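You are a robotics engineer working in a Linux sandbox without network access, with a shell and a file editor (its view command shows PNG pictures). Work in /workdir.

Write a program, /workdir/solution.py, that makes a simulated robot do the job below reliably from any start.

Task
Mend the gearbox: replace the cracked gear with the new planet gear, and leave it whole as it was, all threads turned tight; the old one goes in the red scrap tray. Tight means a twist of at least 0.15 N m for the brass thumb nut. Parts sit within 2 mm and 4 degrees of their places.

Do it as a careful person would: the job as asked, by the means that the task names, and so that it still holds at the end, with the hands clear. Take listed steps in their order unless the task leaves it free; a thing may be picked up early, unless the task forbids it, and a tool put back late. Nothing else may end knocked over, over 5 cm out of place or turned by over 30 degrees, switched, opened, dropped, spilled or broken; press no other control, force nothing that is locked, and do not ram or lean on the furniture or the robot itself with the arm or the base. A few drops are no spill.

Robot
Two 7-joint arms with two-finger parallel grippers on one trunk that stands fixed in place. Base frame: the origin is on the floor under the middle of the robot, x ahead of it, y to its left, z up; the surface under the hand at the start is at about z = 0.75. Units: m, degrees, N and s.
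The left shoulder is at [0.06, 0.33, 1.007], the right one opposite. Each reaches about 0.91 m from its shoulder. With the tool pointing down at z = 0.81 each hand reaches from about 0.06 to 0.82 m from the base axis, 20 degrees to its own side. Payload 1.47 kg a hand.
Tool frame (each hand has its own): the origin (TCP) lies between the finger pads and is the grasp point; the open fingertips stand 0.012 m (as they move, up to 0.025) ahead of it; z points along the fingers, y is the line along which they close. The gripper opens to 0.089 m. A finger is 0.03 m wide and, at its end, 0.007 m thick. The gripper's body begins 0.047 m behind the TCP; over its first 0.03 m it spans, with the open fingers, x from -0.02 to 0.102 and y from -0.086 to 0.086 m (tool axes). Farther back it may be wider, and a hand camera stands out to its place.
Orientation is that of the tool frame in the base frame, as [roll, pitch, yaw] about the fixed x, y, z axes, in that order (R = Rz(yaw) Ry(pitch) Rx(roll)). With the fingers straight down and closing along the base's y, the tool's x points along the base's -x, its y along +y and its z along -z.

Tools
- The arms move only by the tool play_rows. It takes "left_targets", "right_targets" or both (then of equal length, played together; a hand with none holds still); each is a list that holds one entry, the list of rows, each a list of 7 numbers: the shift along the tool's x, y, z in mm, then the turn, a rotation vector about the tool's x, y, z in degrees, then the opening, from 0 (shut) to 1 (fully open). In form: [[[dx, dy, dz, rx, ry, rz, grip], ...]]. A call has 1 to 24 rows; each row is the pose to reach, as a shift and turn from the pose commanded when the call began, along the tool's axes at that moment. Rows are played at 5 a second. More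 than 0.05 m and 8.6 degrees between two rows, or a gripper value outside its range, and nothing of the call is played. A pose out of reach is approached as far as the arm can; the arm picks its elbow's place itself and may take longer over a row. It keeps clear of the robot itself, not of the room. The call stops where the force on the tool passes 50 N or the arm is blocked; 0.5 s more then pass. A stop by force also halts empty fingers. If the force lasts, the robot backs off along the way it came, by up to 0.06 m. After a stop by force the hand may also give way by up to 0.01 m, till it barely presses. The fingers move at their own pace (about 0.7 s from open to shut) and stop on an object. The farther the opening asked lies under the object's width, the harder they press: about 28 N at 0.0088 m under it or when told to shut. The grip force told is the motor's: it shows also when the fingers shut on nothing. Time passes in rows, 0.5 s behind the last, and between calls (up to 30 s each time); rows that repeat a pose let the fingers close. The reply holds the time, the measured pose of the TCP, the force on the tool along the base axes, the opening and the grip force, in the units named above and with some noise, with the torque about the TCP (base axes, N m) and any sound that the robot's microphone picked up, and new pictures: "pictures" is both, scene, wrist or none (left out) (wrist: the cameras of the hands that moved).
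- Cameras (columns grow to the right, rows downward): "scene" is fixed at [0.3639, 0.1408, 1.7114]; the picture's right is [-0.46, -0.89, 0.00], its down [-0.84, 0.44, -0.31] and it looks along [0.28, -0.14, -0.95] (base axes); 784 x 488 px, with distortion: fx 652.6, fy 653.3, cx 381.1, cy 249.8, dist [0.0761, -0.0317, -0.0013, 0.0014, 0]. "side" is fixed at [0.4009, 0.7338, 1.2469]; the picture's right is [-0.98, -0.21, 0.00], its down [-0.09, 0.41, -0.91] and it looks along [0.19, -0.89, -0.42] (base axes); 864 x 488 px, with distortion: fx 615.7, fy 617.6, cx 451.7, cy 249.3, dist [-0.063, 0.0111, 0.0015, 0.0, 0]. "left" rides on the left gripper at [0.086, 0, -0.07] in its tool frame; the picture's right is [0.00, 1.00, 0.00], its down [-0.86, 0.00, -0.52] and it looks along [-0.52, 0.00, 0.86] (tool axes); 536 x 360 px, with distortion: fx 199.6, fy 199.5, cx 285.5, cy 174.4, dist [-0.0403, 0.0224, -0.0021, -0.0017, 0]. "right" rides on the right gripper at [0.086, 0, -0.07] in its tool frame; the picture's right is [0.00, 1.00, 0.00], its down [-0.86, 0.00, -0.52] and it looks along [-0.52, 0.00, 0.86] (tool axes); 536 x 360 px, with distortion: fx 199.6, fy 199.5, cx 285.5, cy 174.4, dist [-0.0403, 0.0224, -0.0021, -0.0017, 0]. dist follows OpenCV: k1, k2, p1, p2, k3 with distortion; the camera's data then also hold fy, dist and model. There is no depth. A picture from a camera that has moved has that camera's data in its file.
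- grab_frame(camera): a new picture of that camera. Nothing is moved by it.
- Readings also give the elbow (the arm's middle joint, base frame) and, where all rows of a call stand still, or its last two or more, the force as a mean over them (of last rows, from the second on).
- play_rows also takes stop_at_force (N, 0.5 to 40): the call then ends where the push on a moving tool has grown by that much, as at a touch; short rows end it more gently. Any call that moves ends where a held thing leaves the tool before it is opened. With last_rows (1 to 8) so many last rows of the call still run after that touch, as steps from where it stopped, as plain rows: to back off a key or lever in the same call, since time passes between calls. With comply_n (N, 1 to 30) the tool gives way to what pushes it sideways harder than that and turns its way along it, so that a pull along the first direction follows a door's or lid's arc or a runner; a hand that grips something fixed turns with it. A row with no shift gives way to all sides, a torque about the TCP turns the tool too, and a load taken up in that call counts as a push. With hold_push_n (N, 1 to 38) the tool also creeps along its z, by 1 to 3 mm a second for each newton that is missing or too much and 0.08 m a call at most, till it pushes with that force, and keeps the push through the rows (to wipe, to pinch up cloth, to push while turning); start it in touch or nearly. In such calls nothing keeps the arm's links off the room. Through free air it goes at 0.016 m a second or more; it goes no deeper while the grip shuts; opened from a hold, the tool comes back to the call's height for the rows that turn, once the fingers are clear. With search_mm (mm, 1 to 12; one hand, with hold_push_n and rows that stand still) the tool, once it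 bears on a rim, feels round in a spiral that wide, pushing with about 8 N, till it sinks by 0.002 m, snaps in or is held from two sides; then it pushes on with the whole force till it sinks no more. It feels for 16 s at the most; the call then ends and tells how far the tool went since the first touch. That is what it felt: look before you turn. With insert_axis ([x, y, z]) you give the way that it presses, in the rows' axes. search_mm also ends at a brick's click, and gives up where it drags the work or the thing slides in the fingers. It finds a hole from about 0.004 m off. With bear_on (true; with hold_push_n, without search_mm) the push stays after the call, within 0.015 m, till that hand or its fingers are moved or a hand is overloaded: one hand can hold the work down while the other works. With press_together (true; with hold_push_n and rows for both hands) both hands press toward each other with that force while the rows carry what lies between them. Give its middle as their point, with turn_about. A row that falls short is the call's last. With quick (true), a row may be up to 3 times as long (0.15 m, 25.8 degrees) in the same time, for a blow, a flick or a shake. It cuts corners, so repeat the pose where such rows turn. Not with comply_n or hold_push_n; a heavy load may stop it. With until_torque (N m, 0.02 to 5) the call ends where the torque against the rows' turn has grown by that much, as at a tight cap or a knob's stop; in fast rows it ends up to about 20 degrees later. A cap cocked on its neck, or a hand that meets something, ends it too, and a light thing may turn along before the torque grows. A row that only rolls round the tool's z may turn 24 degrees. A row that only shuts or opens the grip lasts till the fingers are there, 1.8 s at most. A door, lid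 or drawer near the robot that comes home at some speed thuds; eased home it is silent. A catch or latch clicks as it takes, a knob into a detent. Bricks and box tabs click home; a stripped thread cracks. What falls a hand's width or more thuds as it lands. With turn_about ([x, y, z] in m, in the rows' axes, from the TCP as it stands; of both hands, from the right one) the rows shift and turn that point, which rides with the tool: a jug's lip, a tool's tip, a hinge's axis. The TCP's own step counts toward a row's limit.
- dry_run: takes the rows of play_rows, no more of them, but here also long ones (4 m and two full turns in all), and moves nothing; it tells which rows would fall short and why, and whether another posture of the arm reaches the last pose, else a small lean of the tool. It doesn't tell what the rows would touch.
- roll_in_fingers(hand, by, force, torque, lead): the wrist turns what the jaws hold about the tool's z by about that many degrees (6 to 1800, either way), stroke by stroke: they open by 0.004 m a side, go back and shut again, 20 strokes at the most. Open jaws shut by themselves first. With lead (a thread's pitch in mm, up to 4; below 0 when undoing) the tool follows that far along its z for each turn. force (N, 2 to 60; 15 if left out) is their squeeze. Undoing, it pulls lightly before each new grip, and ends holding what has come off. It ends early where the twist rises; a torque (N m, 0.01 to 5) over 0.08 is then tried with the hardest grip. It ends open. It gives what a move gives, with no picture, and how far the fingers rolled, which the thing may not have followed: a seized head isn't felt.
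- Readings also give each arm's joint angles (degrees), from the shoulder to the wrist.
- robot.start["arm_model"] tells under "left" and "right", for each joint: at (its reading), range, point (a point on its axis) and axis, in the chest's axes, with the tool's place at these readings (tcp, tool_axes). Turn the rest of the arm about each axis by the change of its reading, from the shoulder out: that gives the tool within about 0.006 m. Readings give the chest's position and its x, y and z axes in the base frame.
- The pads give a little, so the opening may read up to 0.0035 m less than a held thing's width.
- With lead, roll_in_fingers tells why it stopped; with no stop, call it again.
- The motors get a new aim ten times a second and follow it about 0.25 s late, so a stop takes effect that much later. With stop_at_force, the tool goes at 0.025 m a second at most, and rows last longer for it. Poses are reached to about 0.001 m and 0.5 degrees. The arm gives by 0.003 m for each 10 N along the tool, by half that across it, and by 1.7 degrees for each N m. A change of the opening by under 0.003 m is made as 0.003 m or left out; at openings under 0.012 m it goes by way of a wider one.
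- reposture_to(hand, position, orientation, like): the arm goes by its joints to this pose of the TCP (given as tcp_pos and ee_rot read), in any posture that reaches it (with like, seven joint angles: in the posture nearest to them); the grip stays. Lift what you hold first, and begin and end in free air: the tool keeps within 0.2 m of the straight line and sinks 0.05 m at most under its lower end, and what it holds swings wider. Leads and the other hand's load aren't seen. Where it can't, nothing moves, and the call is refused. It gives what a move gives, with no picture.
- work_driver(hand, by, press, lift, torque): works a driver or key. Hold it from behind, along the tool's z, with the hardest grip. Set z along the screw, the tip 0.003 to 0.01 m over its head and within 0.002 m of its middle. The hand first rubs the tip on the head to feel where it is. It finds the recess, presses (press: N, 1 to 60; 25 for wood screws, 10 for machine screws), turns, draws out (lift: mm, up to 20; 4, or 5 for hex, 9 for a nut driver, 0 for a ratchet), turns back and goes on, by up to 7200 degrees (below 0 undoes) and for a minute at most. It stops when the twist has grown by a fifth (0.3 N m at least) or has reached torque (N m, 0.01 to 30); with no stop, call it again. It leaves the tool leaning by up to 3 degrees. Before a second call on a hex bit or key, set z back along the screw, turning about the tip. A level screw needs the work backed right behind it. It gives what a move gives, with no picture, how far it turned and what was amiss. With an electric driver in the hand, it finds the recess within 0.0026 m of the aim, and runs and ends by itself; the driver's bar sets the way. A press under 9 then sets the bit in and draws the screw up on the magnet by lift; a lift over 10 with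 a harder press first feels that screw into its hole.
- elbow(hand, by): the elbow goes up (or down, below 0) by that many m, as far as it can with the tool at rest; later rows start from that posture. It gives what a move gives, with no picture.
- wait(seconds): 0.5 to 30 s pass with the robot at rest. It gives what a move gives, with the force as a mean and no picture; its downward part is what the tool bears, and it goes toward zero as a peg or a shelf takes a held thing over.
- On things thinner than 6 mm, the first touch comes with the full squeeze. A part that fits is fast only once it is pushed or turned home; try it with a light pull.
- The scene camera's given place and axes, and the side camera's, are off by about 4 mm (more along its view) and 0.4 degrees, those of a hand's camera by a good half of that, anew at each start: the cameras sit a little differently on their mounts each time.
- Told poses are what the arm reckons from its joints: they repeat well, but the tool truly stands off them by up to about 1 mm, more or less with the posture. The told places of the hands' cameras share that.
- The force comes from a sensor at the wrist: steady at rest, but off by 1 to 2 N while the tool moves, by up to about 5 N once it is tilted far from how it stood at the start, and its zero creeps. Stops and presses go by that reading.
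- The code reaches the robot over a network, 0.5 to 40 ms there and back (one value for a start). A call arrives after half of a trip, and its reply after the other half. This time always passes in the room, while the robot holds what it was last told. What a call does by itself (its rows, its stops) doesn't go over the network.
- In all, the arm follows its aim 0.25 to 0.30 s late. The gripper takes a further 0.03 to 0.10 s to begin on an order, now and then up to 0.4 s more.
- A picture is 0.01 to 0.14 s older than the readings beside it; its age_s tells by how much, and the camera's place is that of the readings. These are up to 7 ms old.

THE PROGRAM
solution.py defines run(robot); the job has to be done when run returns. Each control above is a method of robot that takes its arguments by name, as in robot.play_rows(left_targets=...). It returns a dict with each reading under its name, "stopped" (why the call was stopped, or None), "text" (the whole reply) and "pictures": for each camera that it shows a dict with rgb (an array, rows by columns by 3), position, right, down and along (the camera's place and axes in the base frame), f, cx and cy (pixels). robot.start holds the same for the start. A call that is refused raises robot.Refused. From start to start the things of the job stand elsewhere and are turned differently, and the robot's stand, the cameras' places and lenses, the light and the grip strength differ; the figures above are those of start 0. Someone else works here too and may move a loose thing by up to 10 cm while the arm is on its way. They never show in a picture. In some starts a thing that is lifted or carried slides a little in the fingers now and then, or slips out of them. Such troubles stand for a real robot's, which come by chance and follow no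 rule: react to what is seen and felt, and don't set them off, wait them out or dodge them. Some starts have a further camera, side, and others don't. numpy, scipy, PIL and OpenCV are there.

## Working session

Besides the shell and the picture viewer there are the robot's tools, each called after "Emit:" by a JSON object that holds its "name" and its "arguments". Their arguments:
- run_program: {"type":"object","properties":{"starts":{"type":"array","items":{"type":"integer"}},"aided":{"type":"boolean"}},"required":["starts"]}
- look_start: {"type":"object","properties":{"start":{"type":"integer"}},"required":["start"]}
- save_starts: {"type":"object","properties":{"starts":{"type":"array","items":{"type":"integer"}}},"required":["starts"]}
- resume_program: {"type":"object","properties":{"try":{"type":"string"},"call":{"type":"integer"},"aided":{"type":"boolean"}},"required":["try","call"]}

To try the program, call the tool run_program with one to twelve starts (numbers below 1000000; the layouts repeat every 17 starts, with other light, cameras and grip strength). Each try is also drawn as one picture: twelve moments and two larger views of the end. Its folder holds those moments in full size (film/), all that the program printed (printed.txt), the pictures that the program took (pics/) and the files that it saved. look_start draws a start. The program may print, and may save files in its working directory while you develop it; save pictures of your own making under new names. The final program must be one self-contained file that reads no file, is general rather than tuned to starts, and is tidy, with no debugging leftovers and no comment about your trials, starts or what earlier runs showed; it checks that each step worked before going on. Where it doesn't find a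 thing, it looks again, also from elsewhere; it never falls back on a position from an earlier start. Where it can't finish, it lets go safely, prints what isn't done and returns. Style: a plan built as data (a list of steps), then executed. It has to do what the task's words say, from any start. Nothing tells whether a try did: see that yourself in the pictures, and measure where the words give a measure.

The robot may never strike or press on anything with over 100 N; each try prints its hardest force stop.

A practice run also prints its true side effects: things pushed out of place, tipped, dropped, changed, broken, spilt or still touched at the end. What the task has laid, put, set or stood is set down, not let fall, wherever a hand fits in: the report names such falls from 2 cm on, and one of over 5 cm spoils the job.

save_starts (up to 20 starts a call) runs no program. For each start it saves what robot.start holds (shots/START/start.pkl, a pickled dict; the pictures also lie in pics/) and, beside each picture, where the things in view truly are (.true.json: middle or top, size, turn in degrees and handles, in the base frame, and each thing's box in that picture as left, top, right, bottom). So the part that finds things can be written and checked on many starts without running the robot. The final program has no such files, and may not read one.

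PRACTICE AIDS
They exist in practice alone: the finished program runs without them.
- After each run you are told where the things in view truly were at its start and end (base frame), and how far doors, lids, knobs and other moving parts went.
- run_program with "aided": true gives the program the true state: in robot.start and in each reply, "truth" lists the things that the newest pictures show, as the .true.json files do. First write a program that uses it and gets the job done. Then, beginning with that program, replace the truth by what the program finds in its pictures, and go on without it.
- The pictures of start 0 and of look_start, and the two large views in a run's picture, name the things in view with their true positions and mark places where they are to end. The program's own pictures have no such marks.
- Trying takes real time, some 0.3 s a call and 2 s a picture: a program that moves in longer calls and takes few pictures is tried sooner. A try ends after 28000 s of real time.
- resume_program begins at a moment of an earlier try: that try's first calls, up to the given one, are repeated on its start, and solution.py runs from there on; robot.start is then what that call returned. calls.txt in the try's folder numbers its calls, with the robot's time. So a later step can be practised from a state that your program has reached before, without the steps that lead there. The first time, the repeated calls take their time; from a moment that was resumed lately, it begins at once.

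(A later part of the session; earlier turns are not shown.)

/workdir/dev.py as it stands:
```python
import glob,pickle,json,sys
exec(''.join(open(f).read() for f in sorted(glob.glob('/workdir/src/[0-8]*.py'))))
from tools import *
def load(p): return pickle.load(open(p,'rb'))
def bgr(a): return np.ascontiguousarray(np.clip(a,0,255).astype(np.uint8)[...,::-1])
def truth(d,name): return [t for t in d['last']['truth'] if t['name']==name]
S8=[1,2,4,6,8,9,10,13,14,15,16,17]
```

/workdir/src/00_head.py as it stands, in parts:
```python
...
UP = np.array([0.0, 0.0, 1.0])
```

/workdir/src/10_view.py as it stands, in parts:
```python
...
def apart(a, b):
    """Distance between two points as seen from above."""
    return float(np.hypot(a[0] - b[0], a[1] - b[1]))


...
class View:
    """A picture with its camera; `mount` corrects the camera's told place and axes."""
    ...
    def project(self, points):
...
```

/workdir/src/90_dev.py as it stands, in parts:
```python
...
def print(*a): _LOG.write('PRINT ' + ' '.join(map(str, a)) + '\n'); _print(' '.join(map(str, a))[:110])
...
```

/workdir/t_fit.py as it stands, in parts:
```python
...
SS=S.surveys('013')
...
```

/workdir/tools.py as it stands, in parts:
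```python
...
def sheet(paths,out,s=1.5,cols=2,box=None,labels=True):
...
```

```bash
        beside = own[(abs((own - tip) @ unit(yaw + 90)) > width / 2 + 0.003) | ((own - tip) @ pointing_down(yaw, lean).apply(-UP) > 0.045)]
        room = min(hand_gaps(close, *pose, tight).min(initial=0.012), 0.012)
        opening = tight + room / arm.STROKE
        if room > 0.0008 and hand_gaps(beside, *pose, opening).min(initial=1) > 0.0015:
            start = tip - 0.04 * pointing_down(yaw, lean).apply(UP)
            cost += 0.03 / room + max(shop.pose_cost(arm, point, yaw, lean, opening, obstacles, least=0.0005)
                                      for point in (tip, start, start + UP * 0.025, start + UP * 0.05))
            if cost < (best.cost if best else np.inf):
                best = Pinch(cost, arm, tip, yaw, lean, opening * arm.STROKE)
    return best


def take_stray(shop, part, pinch):
    """Go in along the fingers, shut them, and draw the part out: upward from the gearbox, backward from the bench."""
    _, arm, tip, yaw, lean, width = pinch
    back = pointing_down(yaw, lean).apply(-UP)
    shop.use(arm).opening = width / arm.STROKE
    arm.travel(at(tip + 0.04 * back, shop.ceiling + 0.02), yaw, lean)
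    arm.lower(tip + 0.04 * back, yaw, lean)
    arm.move(tip + 0.008 * back, yaw, lean, step=0.01, stop_at_force=4)
    if arm.touch(tip, yaw, lean, force=3):
        arm.move(arm.tip + 0.001 * back, yaw, lean)
    arm.seize(part, 0.004, width - 0.001)
    if arm.move(arm.tip + 0.04 * (UP if tip[2] > shop.centre[2] + PLATE_TOP else back), yaw, lean, step=0.005, stop_at_force=12):
        arm.release()
        raise Again(f"{part.name} sticks")


def retrieve(shop, part):
    """See to a fallen part till it stands upright on the bench or is where it belongs; one out of reach stays astray."""
    for _ in range(6):
        find_stray(shop, part)
        in_tray = shop.tray.place is not None and shop.tray.inside(part.points().mean(0))
        if part.axis[2] > 0.94 and part.seat is not None and np.linalg.norm(part.place - part.seat) < 0.0035:
            return part.stand(part.seat, fitted=True)
        if in_tray and part is shop.old_gear:
            return part.stand(part.place)
        if part.axis[2] > 0.94 and part.place[2] < shop.centre[2] + 0.0035 and not in_tray and shop.any_grip(part):
            return part.stand(at(part.place, shop.centre[2]))
        pinch = best_pinch(shop, part)
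        if pinch is None:
            return None
        take_stray(shop, part, pinch)
        shop.put_aside(pinch.arm)
    raise Halt(f"{part.name} does not stay upright")
EOF
cat > e.py <<'EOF'
from ed import *
rep('30_parts.py','''    def posed(self, points):''','''    @property
    def axis(self):
        return self.tilt.apply(UP)

    def tipped(self, yaw):
        """By how much its top is tipped toward a heading."""
        return float(np.degrees(np.arctan2(self.axis @ unit(yaw), self.axis[2])))

    def lay(self, place, rotation):
        """Note a pose that may be any way up."""
        self.place, self.tilt = place, Rotation.align_vectors([rotation.apply(UP)], [UP])[0]
        self.turn = heading((self.tilt.inv() * rotation).apply(unit(0)))

    def stand(self, place, fitted=False):
        self.place, self.tilt, self.fitted, self.astray = place, Rotation.identity(), fitted, False

    def posed(self, points):''',
'''        """Place and turn of the part in the hand, given where it is thought to be."""
        return self.measure(view, place, 0.007)
''','''        """Place and turn of the part in the hand, given where it is thought to be; None if it does not show there."""
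        return self.measure(view, place, 0.007)
''',
'''        return None if hole is None else (hole - UP * self.height, 0.0)
''','''        return None if hole is None else (hole - UP * self.height, 0.0)

    def measure_held(self, view, place, turn):
        """As on the bench, but the flat top must show beyond the hole: it does not if the nut is upside down."""
        found = self.measure(view, place, 0.007)
        if found is None:
            return None
        beyond = [found[0] + UP * self.height + 0.0092 * unit(heading(place - view.place) + a) for a in range(-30, 31, 10)]
        return found if votes_for(BRASS, view.sample(np.array([beyond]))[0], 0).mean() > -2 else None
''',
'''    def measure_held(self, view, place, turn):
        return self.by_holes(view, place, turn)
''','''    def measure_held(self, view, place, turn):
        """From the two holes away from the fingers; how far apart they seem tells how much the cover sags."""
        wanted = sorted(studs_of(place + UP * self.height, turn), key=lambda point: apart(point, view.place))[:2]
        holes = [find_hole(view, point, COVER_HOLE, 0.005, self.colour, rim=2.6) for point in wanted]
        if any(hole is None for hole in holes):
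            return None
        one, other = view.place + (holes - view.place) * apart(*wanted) / apart(*holes)
        twist, sag = wrap(heading(one - other) - heading(wanted[0] - wanted[1])), wanted[0][2] - one[2]
        ahead = unit(heading(place - np.mean(wanted, 0)) + twist)
        tipped = -np.degrees(sag / (self.grip_circle + STUD_CIRCLE / 2))
        middle = (one + other) / 2 + STUD_CIRCLE / 2 * (ahead - UP * np.radians(tipped))
        down = -UP - ahead * np.radians(tipped)
        return (middle + self.height * down, turn + twist, tipped) if abs(tipped) < 10 else None

    def lay(self, place, rotation):
        """Either face may be up."""
        if rotation.apply(UP)[2] < 0:
            place, rotation = place + rotation.apply(UP * self.height), rotation * Rotation.from_euler("x", np.pi)
        super().lay(place, rotation)
''',
'''        x, y = (abs((plan.points - self.place) @ unit(self.turn + a)) for a in (0, 90))
        inside = (x < TRAY_SIZE[0] / 2 - 0.004) & (y < TRAY_SIZE[1] / 2 - 0.004) & plan.seen
''','''        inside = self.inside(plan.points) & plan.seen
''','''    def holds(self, view, part):''','''    def inside(self, points):
        x, y = (abs((points - self.place) @ unit(self.turn + a)) for a in (0, 90))
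        return (x < TRAY_SIZE[0] / 2 - 0.004) & (y < TRAY_SIZE[1] / 2 - 0.004) & (points[..., 2] < self.place[2] + self.height)

    def holds(self, view, part):''')
between('30_parts.py','''
    def measure_held(self, view, place, turn):
        """As on the bench, but''','\n\nclass Gear','')

rep('40_arm.py','''class Again(Exception):''','''class Trapped(Halt):
    """A fallen part cannot be got at while the cover is on."""


class Again(Exception):''',
'''        self.held, self.span, self.offset, self.lag = None, 0.0, np.zeros(3), 0.0
''','''        self.leans = (0, 15)                            # how far the hand may lean back and ahead
        self.held, self.span = None, 0.0                # the part in the hand, and the fingers' width on it
        self.offset, self.shape = np.zeros(3), None     # its place and its surface, from the fingertips
        self.lag, self.upright = 0.0, 0.0               # its turn from the yaw, and the lean at which it is upright
''',
'''        return self.spans(point, yaw, lean, 0.004) and 12 <= self.swing(point, yaw) <= 348
''','''        margin = 12 + 0.7 * max(abs(lean) - 15, 0)
        wrist = point - self.WRIST_HEIGHT * pointing_down(yaw, lean).apply(UP)
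        return self.spans(point, yaw, lean, 0.004) and margin <= self.swing(point, yaw) <= 360 - margin and wrist[0] > 0.26
''',
'''            part, self.held = self.held, None
            part.astray = not part.fitted
''','''            part, self.held = self.held, None
            if not part.fitted:
                part.place, part.astray = self.grasp()[0], True
''',
'''        """Go through free air to a pose above the work: up first, and with long rolls made near the robot."""
        if self.tip[2] < point[2] - 0.003:
            self.rise(point[2])
''','''        """Go through free air to a pose above the work: up first, about level, and with long rolls made near the robot."""
        if self.tip[2] < point[2] - 0.003:
            self.rise(point[2])
        if abs(self.lean) > 17:
            self.move(self.tip, lean=0)
        if abs(lean) > 17:
            self.travel(point, yaw)
''',
'''            if self.swing(self.tip, self.yaw) > 90:
''','''            if abs(self.lean) > 2:
                self.move(self.tip, lean=0)
            if self.swing(self.tip, self.yaw) > 90:
''')
between('40_arm.py','    def seize(self, part):',None,'''    def seize(self, part, least=None, most=None):
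        """Shut the fingers on a part, and check by their width that it is between them."""
        opening = self.opening
        self.grip(0.0)
        if not (least or part.width - 0.004) < self.width < (most or part.width + 0.002):
            self.grip(max(opening, part.opening))
            raise Again(f"the fingers did not get hold of {part.name}")
        self.held, self.span, self.shape = part, self.width, self.axes.inv().apply(part.points() - self.tip)
        self.note_grasp(part.place, part.turn, part.tipped(self.yaw))

    def note_grasp(self, place, turn, tipped=0.0):
        self.offset, self.lag, self.upright = self.axes.inv().apply(place - self.tip), turn - self.yaw, self.lean + tipped

    def grasp(self):
        """Place and turn of the part in the hand."""
        return self.tip + self.axes.apply(self.offset), self.yaw + self.lag

    def tip_for(self, place, yaw, lean=0.0):
        """Where the fingertips are when the part in the hand is at `place`."""
        return place - pointing_down(yaw, lean).apply(self.offset)

    def tip_over(self, spot, yaw, lean):
        """Where the fingertips are when they, or the part in the hand, come down on a spot."""
        shape = pointing_down(yaw, lean).apply(self.shape)
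        return spot - at(shape.mean(0), min(shape[:, 2].min(), -0.015 * abs(np.sin(np.radians(lean)))))

    def release(self):
        part, self.held = self.held, None
        part.place, part.turn = self.grasp()
        self.grip(max(part.opening, (self.span + 0.01) / self.STROKE))
''')

rep('50_bench.py','def pose_cost(self, arm, tip, yaw, lean, opening, obstacles):','def pose_cost(self, arm, tip, yaw, lean, opening, obstacles, least=0.001):',
'if gap < 0.001:','if gap < least:',
'''        near = self.clutter[np.linalg.norm((self.clutter - tip)[:, :2], axis=1) < 0.14]
        crowded = (hand_gaps(near, tip, yaw, lean, opening) < 0.01).sum() if len(near) else 0
        return 2000 * max(0.012 - gap, 0) + 0.5 * crowded
''','''        near = self.clutter[np.linalg.norm((self.clutter - tip)[:, :2], axis=1) < 0.14 + abs(lean) / 250]
        heights = (0.03, 0.1, 0.2) if abs(lean) > 17 else (0.1,)
        crowded = sum((hand_gaps(near + UP * z, tip, yaw, lean, opening) < 0.01).sum() for z in heights)
        return 2000 * max(0.012 - gap, 0) + 0.5 * crowded
''',
'self.clutter = at_height(self.grid[::4, ::4][specks[::4, ::4] > 0], self.centre[2] + 0.1)','self.clutter = self.grid[::4, ::4][specks[::4, ::4] > 0]')
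between('50_bench.py','    def free_spot(','    # looking','''    def free_spot(self, part, near, suits):
        """A bare place for the part, close to `near`, of which `suits` approves; None if there is none."""
        room = cv2.distanceTransform(self.bare.astype(np.uint8), cv2.DIST_L2, 5) * self.MAP_STEP
        spots = self.grid[::5, ::5][room[::5, ::5] > part.radius + 0.006]
        others = [(p.place, p.radius) for p in self.parts if p is not part and p.place is not None and not p.fitted]
        others += [(place, p.radius) for p, place in self.kept.items() if p is not part] + [(self.centre, PLATE_RADIUS + 0.015)]
        for margin in (0.03, 0.015):
            for spot in sorted(spots, key=lambda s: apart(s, near)):
                if all(apart(spot, place) > radius + part.radius + margin for place, radius in others) and suits(spot):
                    return spot
        return None

    def easy(self, arm, part, spot):
        """Whether the arm has room to spare for taking the part up from that spot."""
        yaw = arm.yaw_at(spot, 30)
        tip = spot + UP * part.ledge + part.grip_circle * unit(yaw)
        return (arm.reaches(at(tip + 0.02 * unit(yaw), self.ceiling), yaw)
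                and self.pose_cost(arm, tip, yaw, 0, part.opening, self.obstacles(but=part)) < 1)

    def put_cost(self, arm, spot, yaw, obstacles):
        """How awkward it is to put the part in the hand down; one that cannot be righted at once needs room for more turns."""
        leans = [arm.upright] if arm is not self.main or arm.leans[0] <= arm.upright <= arm.leans[1] else arm.leans
        opening = max(arm.held.opening, (arm.span + 0.01) / arm.STROKE)
        return sum(self.pose_cost(arm, arm.tip_over(spot, yaw, lean), yaw, lean, opening, obstacles) for lean in np.clip(leans, *arm.leans))

''')
rep('50_bench.py','''            for hint in sorted(self.hints(part, view), key=lambda h: apart(h, last)):
                if all(apart(hint, other) > 0.015 for other in tried):''','''            for hint in sorted(self.hints(part, view), key=lambda h: apart(h, last)):
                if apart(hint, last) < 0.14 and all(apart(hint, other) > 0.015 for other in tried):''',
'''            yield from self.overviews(self.main)
            self.use(None)
            yield self.fixed_view()
''','''            yield from islice(self.overviews(self.main), 6 if part is self.tray else 2)
''',
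'''        raise Halt(f"{part.name} is nowhere to be seen")
''','''        part.astray = part is not self.tray
        raise Again(f"{part.name} is not where it was")
''',
'''        hanging = 2 * arm.held.radius if arm.held.astray else max(arm.tip[2] - arm.grasp()[0][2], 0.004)
''','''        hanging = max(np.linalg.norm(arm.shape[:, ::2], axis=1).max(), 0.015) if arm.held.astray else max(arm.offset[2], 0.004)
''')
between('50_bench.py','    def set_down(',None,'''    def set_down(self, arm, spot):
        """Put the part in the hand down, as upright as can be, with a yaw that leaves the hand room and needs little roll."""
        part, lean = arm.held, np.clip(arm.upright, *arm.leans)
        obstacles, swing = self.obstacles(but=part), arm.swing(arm.tip, arm.yaw)
        costs = {yaw: self.put_cost(arm, spot, yaw, obstacles) for yaw in range(0, 360, 5)}
        yaw = min(costs, key=lambda yaw: costs[yaw] + abs(arm.swing(spot, yaw) - swing) / 30)
        if costs[yaw] == np.inf:
            raise Again(f"the {arm.name} hand has no room to put {part.name} down")
        tip = arm.tip_over(spot, yaw, lean)
        arm.travel(at(tip, self.passing_height(arm)), yaw, lean)
        if costs[yaw] < 8 and not part.astray:
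            arm.move(tip + UP * 0.03, yaw, lean)
        arm.lower(tip + UP * (0.012 if part.astray else 0.004), yaw, lean)
        if not arm.touch(tip - UP * 0.008, yaw, lean):
            raise Again(f"{part.name} met nothing to stand on")
        arm.release()
        arm.rise(self.ceiling)

    def put_aside(self, arm, takers=()):
        """Put the part in the hand on a free place nearby, from which the main arm and `takers` can take it."""
        part, obstacles = arm.held, self.obstacles(but=arm.held)

        def suits(spot):
            yaws = (arm.yaw_at(spot, swing) for swing in (30, 180, 135, 225, 90, 270))
            return (all(self.easy(taker, part, spot) for taker in (self.main, *takers))
                    and any(self.put_cost(arm, spot, yaw, obstacles) < 3 for yaw in yaws))

        way_out = self.centre + 0.08 * unit(heading(arm.tip - self.centre)) + [-0.05, 0, 0]
        spot = self.free_spot(part, self.kept.get(part, way_out), suits)
        if spot is None:
            raise Halt(f"there is no room to put {part.name} down")
        self.set_down(arm, spot)

    def fetch(self, part):
        """Get a loose part into the main hand, held level; what lies too far off is first brought nearer."""
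        if part.astray:
            raise (Trapped if self.cover.fitted else Halt)(f"no hand can get at {part.name}")
        for _ in range(3):
            self.locate(part)
            grip = self.any_grip(part)
            if grip is None:
                part.astray = True
                break
            self.take(part, grip)
            if grip.arm is self.main and grip.lean == 0:
                return
            self.put_aside(grip.arm)
        raise Again(f"{part.name} is hard to get at")
''')
rep('00_head.py','from functools import lru_cache\n','from contextlib import suppress\nfrom functools import lru_cache\nfrom itertools import islice\n')
rep('10_view.py','''def at_height(points, z):
    return points * [1, 1, 0] + UP * z


''','')

rep('60_steps.py','''                    shop.main = arm
''','''                    shop.main, arm.leans = arm, (-55, 25)
''',
'''        nut.place, nut.fitted = shop.stud(number, COVER_TOP), True
    shop.cover.place, shop.cover.turn, shop.cover.fitted = shop.centre + UP * PIN_TOP, shop.turn, True
''','''        nut.seat = shop.stud(number, STUD_TOP)
        nut.stand(shop.stud(number, COVER_TOP), fitted=True)
    shop.cover.seat, shop.cover.turn = shop.centre + UP * PIN_TOP, shop.turn
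    shop.cover.stand(shop.cover.seat, fitted=True)
''',
'shop.free_spot(shop.cover, [shop.main], shop.centre + [-0.03, 0, 0])','shop.free_spot(shop.cover, shop.centre + [-0.03, 0, 0], lambda spot: shop.easy(shop.main, shop.cover, spot))',
'first, last = stroke_ends(arm, shop.stud(number, STUD_TOP))','first, last = stroke_ends(arm, nut.seat)',
'shop.gap, old.place, old.fitted = int(gap), seats[gap], True','shop.gap, old.seat, new.seat = int(gap), seats[gap], seats[gap]\n    old.stand(old.seat, fitted=True)',
'''    arm, seat, outward = shop.main, shop.stud(shop.gap, PLATE_TOP), shop.turn + 120 * shop.gap
''','''    arm, seat, outward = shop.main, gear.seat, shop.turn + 120 * shop.gap
''','UP * (TEETH_HEIGHT + 0.002), yaw)','UP * (TEETH_HEIGHT + 0.003), yaw)',
'shop.main, shop.new_gear, shop.stud(shop.gap, PLATE_TOP)','shop.main, shop.new_gear, shop.new_gear.seat',
'''shop.main, shop.cover, shop.centre + UP * PIN_TOP''','shop.main, shop.cover, shop.cover.seat',
'''    aim = arm.tip_for(seat, yaw)
    arm.move(at(aim, arm.tip[2] - 0.002), yaw, 0)
    arm.touch(aim - UP * 0.003, yaw)
    if arm.tip[2] - aim[2] > 0.002:
        feel_for_hole(arm, 3)
        arm.touch(at(arm.tip, aim[2] - 0.003), yaw)
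''','''    lean = arm.upright if abs(arm.upright) > 1.5 else 0
    aim = arm.tip_for(seat, yaw, lean)
    arm.move(at(aim, arm.tip[2] - 0.001), yaw, lean)
    arm.touch(aim - UP * 0.003, yaw, lean)
    if arm.tip[2] - aim[2] > 0.002:
        feel_for_hole(arm, 3)
        arm.touch(at(arm.tip, aim[2] - 0.003), yaw, lean)
''',
'''    arm, nut, stud = shop.main, shop.nuts[number], shop.stud(number, STUD_TOP)
    last, first = stroke_ends(arm, stud)
    if not nut.fitted:
        nut.swing = arm.swing(stud, first)
        shop.fetch(nut)
        start_nut(shop, nut, stud)
''','''    arm, nut = shop.main, shop.nuts[number]
    last, first = stroke_ends(arm, nut.seat)
    if nut.fitted:
        grip_nut(shop, nut, first)
        turn_nut(shop, nut, last, until_torque=0.1)
        on_thread(arm)
    else:
        nut.swing = arm.swing(nut.seat, first)
        shop.fetch(nut)
    if not nut.fitted:
        start_nut(shop, nut, nut.seat)
''',
'''def stand_back(shop):''','''def look_over(shop):
    """Check that every nut shows where it belongs, and that the cracked gear is still in the tray."""
    scrap_cracked_gear(shop)
    view = look_into_gearbox(shop)
    for number, nut in enumerate(shop.nuts):
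        if nut.measure(view, shop.stud(number, COVER_TOP), 0.003) is None:
            raise Again(f"{nut.name} does not show in its place")


def stand_back(shop):''')
between('70_plan.py','def make_plan():',None,'''def make_plan(swapped=False):
    """The job as a list of steps: what each does, the function that does it, and that function's arguments.

    With `swapped`, the new gear is in already, and the gearbox is only opened and closed once more.
    """
    prepare = [
        ("tuck the elbows in", tuck_elbows),
        ("find the gearbox", find_gearbox),
        ("measure the gearbox", measure_gearbox),
        ("find the tray, the new gear and room to work", take_stock),
    ]
    open_up = [
        *[(f"take off nut {k + 1}", take_off_nut, k) for k in range(3)],
        ("take off the cover", take_off_cover),
    ]
    swap = [
        ("find the cracked gear", find_cracked_gear),
        ("put the cracked gear in the tray", scrap_cracked_gear),
        ("fit the new gear", fit_new_gear),
    ]
    close_up = [
        ("put the cover back", fit_cover),
        *[(f"screw on nut {k + 1} and tighten it", screw_on_nut, k) for k in range(3)],
        ("look the work over", look_over),
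        ("stand back", stand_back),
    ]
    return open_up + close_up if swapped else prepare + open_up + swap + close_up


def clear_hands(shop):
    """Bring both hands up out of the work, empty: what they hold is put down on the bench."""
    for arm in shop.arms:
        if arm.held and arm.held.fitted:
            arm.release()
        if shop.centre is not None and arm.tip[2] < shop.ceiling - 0.003:
            arm.rise(shop.ceiling, stop_at_force=15)
        if arm.held:
            shop.put_aside(arm)


def attempt(shop, step, arguments):
    """Do one step with empty hands and nothing lying astray, and try afresh after a mishap."""
    for _ in range(8):
        try:
            clear_hands(shop)
            for part in shop.parts:
                if part.astray:
                    retrieve(shop, part)
            return step(shop, *arguments)
        except Again as mishap:
            reason = mishap
            print(f"trying again: {mishap}")
    raise Halt(reason)


def give_up(shop):
    """Let go of everything, on the bench or else on whatever is below, and stand back."""
    troubles = (Again, Halt, shop.robot.Refused)
    with suppress(*troubles):
        clear_hands(shop)
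    for arm in shop.arms:
        with suppress(*troubles):
            if arm.held:
                arm.move(at(arm.tip, BENCH_Z), step=0.005, stop_at_force=3)
                arm.release()
        with suppress(*troubles):
            arm.park()


def run(robot):
    shop, plan, reopened = Workshop(robot), make_plan(), 0
    while plan:
        _, step, *arguments = plan[0]
        try:
            attempt(shop, step, arguments)
            plan.pop(0)
        except (Halt, robot.Refused) as reason:
            if isinstance(reason, Trapped) and reopened < 2:
                print(f"opening the gearbox again: {reason}")
                plan, reopened = make_plan(swapped=True), reopened + 1
            else:
                give_up(shop)
                print(f"stopped: {reason}; not done: {', '.join(name for name, *_ in plan)}")
                return
    print("the gearbox is mended")
''')
rep('90_dev.py','def make_plan(): return _make_plan()[FIRST:LAST]','def make_plan(swapped=False): return _make_plan(True) if swapped else _make_plan()[FIRST:LAST]',
"    if isinstance(v, View): return","    if isinstance(v, Rotation): return 'axis' + np.array2string(v.apply(UP), precision=2)\n    if isinstance(v, View): return",
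"for o, d in zip(objs, state): vars(o).update({k: dec(v) for k, v in d.items()})","for o, d in zip(objs, state): vars(o).update({k: dec(v) for k, v in d.items() if k != 'paint'})")
EOF
python3 e.py && sed -i "s/look_into_gearbox present twist_home'/look_into_gearbox present twist_home fit_pose survey best_pinch take_stray retrieve'/" build.py && ./build.py dev && cat > t_fit.py <<'EOF'
from dev import *
import surveys as S, time, sys, re
from multiprocessing import Pool
def scene(s):
    class R: start={}
    P,l=pic(s['run'],s['ns'][0]); R.start=l; shop=Workshop(R); st=state(s['run'],4)[0]
    shop.centre,shop.turn,shop.ears,shop.bare=st['centre'],st['turn'],st['ears'],st['bare']; shop.clutter=st['clutter']*[1,1,0]+UP*shop.centre[2]; shop.main.leans=(-55,25)
    t=np.arange(-160,161)*0.002; shop.grid=shop.centre+np.stack([*np.meshgrid(t,t),np.zeros((321,321))],-1)
    T=[t for t in l['truth'] if 'centre' in t]
    part={'cover':shop.cover,'new gear':shop.new_gear,'cracked gear':shop.old_gear}.get(s['name'],shop.nuts[0])
    shop.gap=int(np.argmin([apart(shop.stud(k,0),shop.centre+.03*unit(120)) for k in range(3)]))
    def put(p,t):
        if p is not part and t['tilt']<20: p.place,p.turn=np.array(t['centre'])-UP*p.height/2,t['yaw']+(90 if p is shop.cover else 0)
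    nuts=[t for t in T if t['name'].startswith('brass') and np.linalg.norm(t['centre']-s['c'])>.004]
    for p,t in zip(shop.nuts[::-1],nuts): put(p,t)
    for t in T:
        if t['name']=='gearbox cover': put(shop.cover,t)
        if t['name']=='red scrap tray': put(shop.tray,t)
        if t['name']=='cracked gear': put(shop.old_gear,t)
    return shop,part,[View(pic(s['run'],n)[0],s['mount']) for n in s['ns']]
def one(i):
    s=SS[i]; shop,part,views=scene(s); t=time.process_time()
    gs=list(likely_places(shop,part,views,s['inj'])); t1=time.process_time()
    out=f"{i} {s['name'][:7]} r{apart(s['c'],shop.centre)*1000:.0f} z{s['c'][2]} guesses {[int(np.linalg.norm(g-s['c'])*1000) for g in gs]} {t1-t:.1f}s"
    for g in gs[:2]:
        sc,pl,ro=fit_pose(shop,part,views,g); c=pl+ro.apply(UP*part.height/2)
        if g is gs[0]: part.lay(pl,ro); out+=f" tilt {s['tilt']:.0f}->{np.degrees(np.arccos(part.axis[2])):.0f} err {np.round((c-s['c'])*1000,1)}"
        out+=f" sc {sc:.2f}"
    if 'PINCH' in os.environ:
        if s['c'][2]<.82 and apart(s['c'],shop.centre)<.045: shop.cover.place=None; [setattr(n,'place',None) for n in shop.nuts[1:]]
        t=time.process_time(); p=best_pinch(shop,part)
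        out+=' None' if p is None else f"\n    cost {p.cost:.0f} {p.arm.name} d{np.round(pointing_down(p.yaw,p.lean).inv().apply(p.tip-part.posed(UP*(part.drums[0].low+part.drums[0].high)/2))*1000)} swing {p.arm.swing(p.tip,p.yaw):.0f} lean {p.lean} tipped {part.tipped(p.yaw):.0f} w{p.width*1000:.0f}"
        out+=f' {time.process_time()-t:.1f}s'
    return out
SS=S.surveys('013')
if __name__=='__main__':
    idx=[int(a) for a in sys.argv[1:]] or range(len(SS))
    print('\n'.join(Pool(2).map(one,idx,1)))
EOF
export OMP_NUM_THREADS=1 OPENBLAS_NUM_THREADS=1; PINCH=1 python3 t_fit.py 0 3 5 7 9 11 51 21 37 49 20 43 44 1 2 13 40 41 42 45
```

```text
1776 lines
0 first n r33 z0.811 guesses [5, 12, 22, 22] 0.1s tilt 35->29 err [-0.9  0.6 -0.7] sc 0.98 sc 0.95 None 2.1s
3 first n r32 z0.811 guesses [8, 13, 21, 12] 0.1s tilt 39->33 err [-0.5  0.4 -0.7] sc 0.92 sc 0.88 None 2.1s
5 first n r36 z0.811 guesses [6, 14, 21, 15] 0.1s tilt 38->46 err [-1.6 -1.   1.7] sc 0.76 sc 0.64 None 1.1s
7 first n r36 z0.811 guesses [6, 16, 21, 15] 0.1s tilt 37->41 err [-1.4 -0.6  0.3] sc 0.77 sc 0.73 None 1.5s
9 first n r36 z0.81 guesses [14, 6, 12, 25] 0.1s tilt 21->22 err [-1.7 -0.9  1.5] sc 0.92 sc 0.85 None 3.2s
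11 first n r84 z0.759 guesses [0, 180, 107, 156] 0.1s tilt 180->2 err [ 0.7  1.  -0.8] sc 1.27 sc 0.38
    cost 19 left d[ 5. -0.  5.] swing 253 lean 5 tipped 1 w39 1.9s
51 third n r89 z0.759 guesses [6, 12, 102, 213] 0.1s tilt 180->172 err [-0.4 -1.2  1.1] sc 1.13 sc 1.15
    cost 123 left d[12. -0.  3.] swing 235 lean -55 tipped 179 w40 0.3s
21 first n r127 z0.764 guesses [4, 137, 151, 292] 0.1s tilt 90->96 err [-0.  -1.1 -0.5] sc 1.03 sc -0.06
    cost 43 left d[-0.  0.  3.] swing 295 lean 25 tipped -96 w39 0.1s
37 first n r122 z0.764 guesses [4, 65, 56, 64] 0.1s tilt 90->94 err [-0.9 -0.7 -0.6] sc 1.05 sc 0.49
    cost 74 left d[-0.  0.  3.] swing 215 lean -5 tipped -94 w39 1.1s
49 first n r58 z0.764 guesses [6, 21, 197, 174] 0.1s tilt 90->94 err [-1.  -1.7 -0.9] sc 0.59 sc 0.69
    cost 128 left d[12.  0.  1.] swing 234 lean 15 tipped -95 w31 0.4s
20 third n r42 z0.838 guesses [4, 20, 16, 37] 0.1s tilt 4->5 err [0.4 0.1 1.5] sc 1.01 sc 1.05
    cost 36 left d[-0. -0.  3.] swing 253 lean -15 tipped 5 w32 14.3s
43 first n r26 z0.843 guesses [6, 262, 12, 15] 0.1s tilt 3->9 err [0.9 1.3 0.4] sc 0.91 sc 0.14
    cost 26 left d[ 0. -0.  3.] swing 170 lean -5 tipped 9 w35 9.4s
44 second  r48 z0.837 guesses [6, 15, 31, 19] 0.1s tilt 2->3 err [0.6 1.5 1.1] sc 1.12 sc 1.11
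    cost 34 left d[-5. -0.  3.] swing 150 lean -5 tipped -2 w34 14.3s
1 second  r30 z0.842 guesses [38, 7, 53, 15] 0.1s tilt 0->23 err [ 28.3   4.3 -32. ] sc 1.08 sc 1.00 None 3.1s
2 third n r75 z0.759 guesses [9, 121, 120, 123] 0.1s tilt 0->12 err [ 0.6 -1.1  0.3] sc 1.11 sc 0.66
    cost 31 left d[ 5. -0.  3.] swing 71 lean 15 tipped -2 w41 1.1s
13 third n r105 z0.759 guesses [2, 136, 172, 107] 0.1s tilt 0->10 err [ 0.3 -0.5  0.2] sc 1.35 sc -0.03
    cost 16 left d[0. 0. 5.] swing 93 lean 5 tipped 10 w39 0.2s
40 cracked r164 z0.766 guesses [7, 214, 188, 154] 0.1s tilt 134->130 err [-1.2 -0.5  1.3] sc 0.37 sc 0.38
    cost 70 left d[-9. -0.  3.] swing 37 lean 25 tipped -130 w56 0.3s
41 new gea r97 z0.762 guesses [4, 84, 103, 254] 0.1s tilt 0->4 err [-1.4 -0.9  0.8] sc 0.86 sc 0.52
    cost 25 left d[ 5. -0.  3.] swing 239 lean -5 tipped 1 w57 2.0s
42 cover r85 z0.794 guesses [10, 76, 225, 90] 0.1s tilt 44->44 err [-1.2 -0.4  0.9] sc 1.84 sc 0.14
    cost 29 left d[-0. 52.  4.] swing 120 lean -35 tipped 44 w24 1.9s
45 third n r84 z0.759 guesses [8, 15, 99, 81] 0.1s tilt 0->12 err [1.6 0.9 0.3] sc 1.27 sc 1.27
    cost 25 left d[0. 0. 5.] swing 77 lean 15 tipped 4 w41 0.9s
```

```bash
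cd /workdir && grep -n "look_into_gearbox\|SURVEY" runs/013_start0/log.txt | cut -c1-160; cat > t.py <<'EOF'
from t_fit import *
ims=[]
for i,s in enumerate(SS):
    if s['c'][2]<.82 and apart(s['c'],s['centre'])<.045 and not s['cover']:
        print(i,s['run'],s['name'],s['c'],s['tilt'])
        if len(ims)<6:
            for n in s['ns'][:3]:
                v=View(pic(s['run'],n)[0],s['mount']); u,w=v.project(s['centre']+UP*.06).round().astype(int); h=85
                ims.append(cv2.resize(cv2.copyMakeBorder(bgr(255*(v.rgb/255)**.55),99,99,99,99,0)[w+99-h:w+99+h,u+99-h:u+99+h],(500,500),interpolation=cv2.INTER_CUBIC))
sheet(ims,'v/a.png',s=1,cols=3)
EOF
python3 t.py
```

```text
125:  look_into_gearbox() = pic81 [0.0s]
143:SURVEY the first nut | [84, 87, 90, 94] | [0.6, 0.06, 0.811] | 89.0 | 35 | True
212:  look_into_gearbox() = pic149 [0.0s]
230:SURVEY the second nut | [152, 155, 158, 162] | [0.571, 0.056, 0.842] | -62.0 | 0 | True
299:  look_into_gearbox() = pic217 [0.0s]
317:SURVEY the third nut | [220, 223, 226, 230] | [0.525, -0.014, 0.759] | -92.0 | 0 | True
331:  look_into_gearbox() = pic239 [0.0s]
339:  look_into_gearbox() = pic242 [0.0s]
357:SURVEY the first nut | [245, 248, 251, 255] | [0.6, 0.059, 0.811] | 89.0 | 39 | False
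363:  look_into_gearbox() = pic259 [0.0s]
381:SURVEY the second nut | [262, 265, 268, 272] | [0.571, 0.056, 0.842] | -62.0 | 0 | False
394:  look_into_gearbox() = pic282 [0.0s]
412:SURVEY the first nut | [285, 288, 291, 295] | [0.605, 0.06, 0.811] | 83.0 | 38 | False
418:  look_into_gearbox() = pic299 [0.0s]
436:SURVEY the second nut | [302, 305, 308, 312] | [0.571, 0.056, 0.842] | -61.0 | 0 | False
449:  look_into_gearbox() = pic322 [0.0s]
467:SURVEY the first nut | [325, 328, 331, 335] | [0.605, 0.06, 0.811] | 82.0 | 37 | False
473:  look_into_gearbox() = pic339 [0.0s]
491:SURVEY the second nut | [342, 345, 348, 352] | [0.571, 0.056, 0.842] | -61.0 | 0 | False
504:  look_into_gearbox() = pic362 [0.0s]
522:SURVEY the first nut | [365, 368, 371, 375] | [0.601, 0.062, 0.81] | 79.0 | 21 | False
528:  look_into_gearbox() = pic379 [0.0s]
546:SURVEY the second nut | [382, 385, 388, 392] | [0.571, 0.056, 0.842] | -63.0 | 0 | False
3 013_start0 first nut [0.6   0.059 0.811] 39.0
5 013_start0 first nut [0.605 0.06  0.811] 38.0
7 013_start0 first nut [0.605 0.06  0.811] 37.0
9 013_start0 first nut [0.601 0.062 0.81 ] 21.0
```

View /workdir/v/a.png

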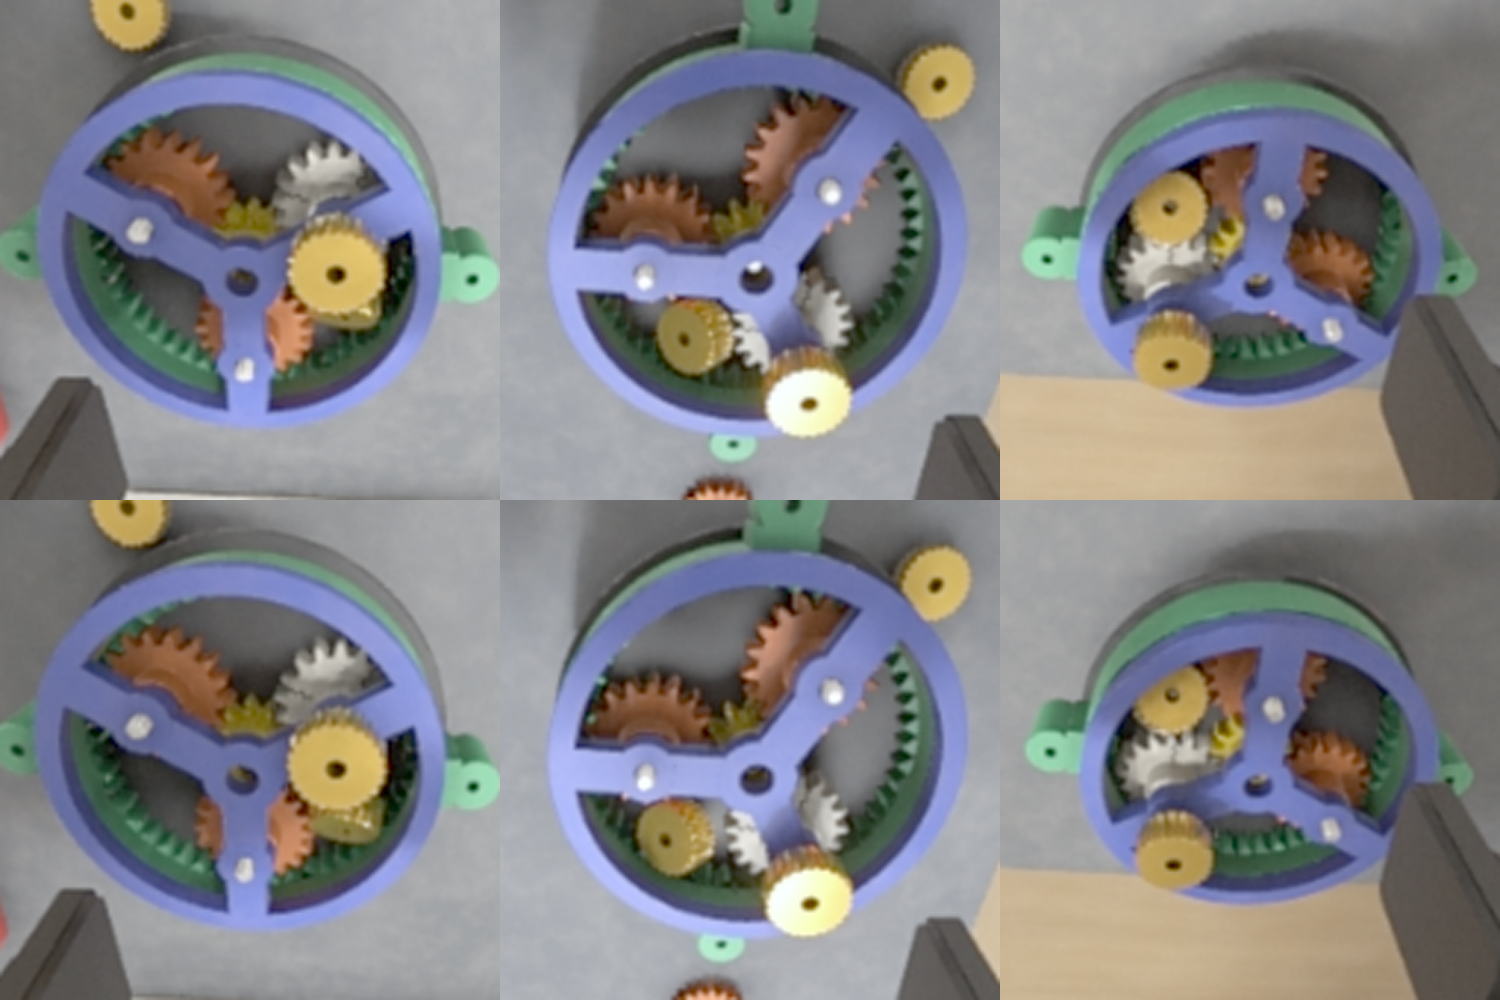

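```bash
cd /workdir && wc -l src/*.py && cat src/00_head.py src/10_view.py
```

```text
   36 src/00_head.py
  131 src/10_view.py
   61 src/20_find.py
  238 src/30_parts.py
  255 src/40_arm.py
  261 src/50_bench.py
  156 src/55_stray.py
   83 src/56_retrieve.py
  384 src/60_steps.py
   88 src/70_plan.py
   79 src/90_dev.py
 1772 total
"""Mend the planetary gearbox: swap its cracked gear for the new one and close it up again.

The job is the list that `make_plan` builds; `run` works through it. Lengths are in metres, angles in degrees.
"""
from collections import namedtuple
from contextlib import suppress
from functools import lru_cache
from itertools import islice

import cv2
import numpy as np
from scipy.optimize import least_squares
from scipy.spatial.transform import Rotation

# The parts. Heights in the gearbox are counted from the surface that it stands on.
BENCH_Z = 0.752
MOTOR_RADIUS, PLATE_RADIUS, PLATE_LOW, PLATE_TOP = 0.028, 0.060, 0.043, 0.049
RING_RADIUS, RING_INNER, RING_TOP, EAR_CIRCLE, EAR_RADIUS = 0.056, 0.047, 0.069, 0.065, 0.009
SUN_RADIUS, SUN_HUB = 0.014, 0.007
STUD_CIRCLE, STUD_RADIUS, STUD_TOP, PIN_RADIUS, PIN_TOP = 0.030, 0.0025, 0.083, 0.004, 0.070
GEAR_RADIUS, GEAR_TEETH, TEETH_HEIGHT, GEAR_HEIGHT = 0.020, 18, 0.009, 0.020
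HUB_RADIUS, BORE_RADIUS = 0.00885, 0.0042
COVER_HEIGHT, COVER_TOP, COVER_INNER, COVER_HOLE = 0.008, 0.078, 0.048, 0.0028
BOSS_WIDTH, SPOKE_WIDTH = 0.0168, 0.011
NUT_RADIUS, NUT_HEIGHT, NUT_HOLE, NUT_TOP, THREAD_PITCH = 0.0114, 0.015, 0.0022, 0.093, 0.0008
COLLAR_RADIUS, COLLAR_HEIGHT = 0.0055, 0.005
TRAY_SIZE, TRAY_HEIGHT, TRAY_FLOOR = (0.100, 0.075), 0.022, 0.003

# Paints: hue, its spread, and the least saturation.
BLUE, GREEN, RED, ORANGE, BRASS = (232, 25, 0.22), (145, 35, 0.25), (3, 8, 0.45), (19, 8, 0.40), (43, 9, 0.52)
PALE = "pale"

TWIST = 0.2     # N m to which the nuts are tightened

UP = np.array([0.0, 0.0, 1.0])

# ---------------------------------------------------------------- pictures

def unit(degrees):
    """The level unit vector at that heading."""
    a = np.radians(degrees)
    return np.array([np.cos(a), np.sin(a), 0.0])


def spokes(count):
    """Level unit vectors at even steps round the circle."""
    angles = np.arange(count) * 2 * np.pi / count
    return np.stack([np.cos(angles), np.sin(angles), np.zeros(count)], -1)


def heading(v):
    return float(np.degrees(np.arctan2(v[1], v[0])))


def wrap(angle, period=360.0):
    return (angle + period / 2) % period - period / 2


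def apart(a, b):
    """Distance between two points as seen from above."""
    return float(np.hypot(a[0] - b[0], a[1] - b[1]))


def at(point, z):
    return np.array([point[0], point[1], z], float)


def without_cast(rgb):
    """The picture with its grey things made neutral."""
    high, low = rgb.max(-1), rgb.min(-1)
    grey = rgb[(high - low < 0.25 * high) & (high > 40) & (high < 240)]
    if len(grey) < 1000:
        return rgb
    cast = np.median(grey / grey.mean(-1, keepdims=True), 0)
    return (rgb / cast).clip(0, 255).astype(np.float32)


def painted(rgb, paint):
    """How well each pixel fits the paint, from 0 to 1."""
    hue, spread, least = paint
    h, s, v = cv2.split(cv2.cvtColor(rgb / 255, cv2.COLOR_RGB2HSV))
    return (2 * (1.25 - abs(wrap(h - hue)) / spread)).clip(0, 1) * (10 * (s - least)).clip(0, 1) * (v > 0.07)


def brightness(rgb):
    return np.log(rgb.mean(-1) + 8)


class View:
    """A picture with its camera; `mount` corrects the camera's told place and axes."""

    def __init__(self, picture, mount=None):
        self.picture = picture
        self.rgb = without_cast(np.asarray(picture["rgb"], np.float32))
        self.focal = np.array([picture["f"], picture.get("fy", picture["f"])], float)
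        self.middle = np.array([picture["cx"], picture["cy"]], float)
        self.dist = np.array(picture.get("dist", np.zeros(5)), float)
        self.told_place = np.array(picture["position"], float)
        self.told_axes = np.array([picture[k] for k in ("right", "down", "along")], float).T
        self.remount(np.zeros(6) if mount is None else mount)

    def remount(self, mount):
        self.place = self.told_place + self.told_axes @ mount[:3]
        self.axes = self.told_axes @ Rotation.from_rotvec(mount[3:]).as_matrix()

    def project(self, points):
        q = (np.asarray(points, float) - self.place) @ self.axes
        depth = np.maximum(q[..., 2], 1e-4)
        x, y = np.clip(q[..., 0] / depth, -2, 2), np.clip(q[..., 1] / depth, -2, 2)
        k1, k2, p1, p2, k3 = self.dist
        r2 = x * x + y * y
        radial = 1 + r2 * (k1 + r2 * (k2 + r2 * k3))
        u = x * radial + 2 * p1 * x * y + p2 * (r2 + 2 * x * x)
        v = y * radial + p1 * (r2 + 2 * y * y) + 2 * p2 * x * y
        return np.stack([u, v], -1) * self.focal + self.middle

    def sample(self, points):
        """Colours at a 2-D array of points in space, and which of them are in the picture."""
        uv = self.project(points).astype(np.float32)
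        rows, cols = self.rgb.shape[:2]
        seen = (uv[..., 0] > 1) & (uv[..., 0] < cols - 2) & (uv[..., 1] > 1) & (uv[..., 1] < rows - 2)
        colours = cv2.remap(self.rgb, uv[..., 0], uv[..., 1], cv2.INTER_CUBIC, borderMode=cv2.BORDER_REPLICATE)
        return np.clip(colours, 0, 255), seen

    def clear(self, points):
        """Which points lie in the part of a hand camera's picture that the wide open fingers leave free."""
        across, down, along = np.moveaxis((points - self.place) @ self.axes, -1, 0)
        return down < np.where(abs(across) < 0.3 * along, 0.6, 0.17) * along

    def plan(self, centre, half, step):
        """The level plane through `centre`, redrawn as from straight above."""
        return Plan(self, np.asarray(centre, float), half, step)

    def around(self, centre, radii, count=72):
        """Colours on level circles about `centre`: one row for each heading."""
        return self.sample(centre + spokes(count)[:, None] * np.asarray(radii)[None, :, None])


class Plan:
    """A top view: columns run along x, rows along y."""

    def __init__(self, view, centre, half, step):
        ticks = np.arange(-round(half / step), round(half / step) + 1) * step
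        self.step = step
        self.points = centre + np.stack([*np.meshgrid(ticks, ticks), np.zeros((len(ticks),) * 2)], -1)
        self.rgb, self.seen = view.sample(self.points)

    def kernel(self, reach):
        """Coordinates of a square filter that reaches so far from its middle."""
        ticks = np.arange(-np.ceil(reach / self.step), np.ceil(reach / self.step) + 1) * self.step
        return np.meshgrid(ticks, ticks)

    def mean(self, image, mask):
        return cv2.filter2D(image.astype(np.float32), -1, (mask / mask.sum()).astype(np.float32))

    def band(self, image, inner, outer):
        """Mean of `image` over a ring about each point."""
        r = np.hypot(*self.kernel(outer))
        return self.mean(image, (r >= inner) & (r <= outer))

    def peaks(self, score, least, spacing, most=8):
        score, found = np.where(self.seen, score, -np.inf), []
        while len(found) < most and score.max() > least:
            index = np.unravel_index(np.argmax(score), score.shape)
            found.append(self.points[index].copy())
            score[np.linalg.norm(self.points - found[-1], axis=-1) < spacing] = -np.inf
        return found
```

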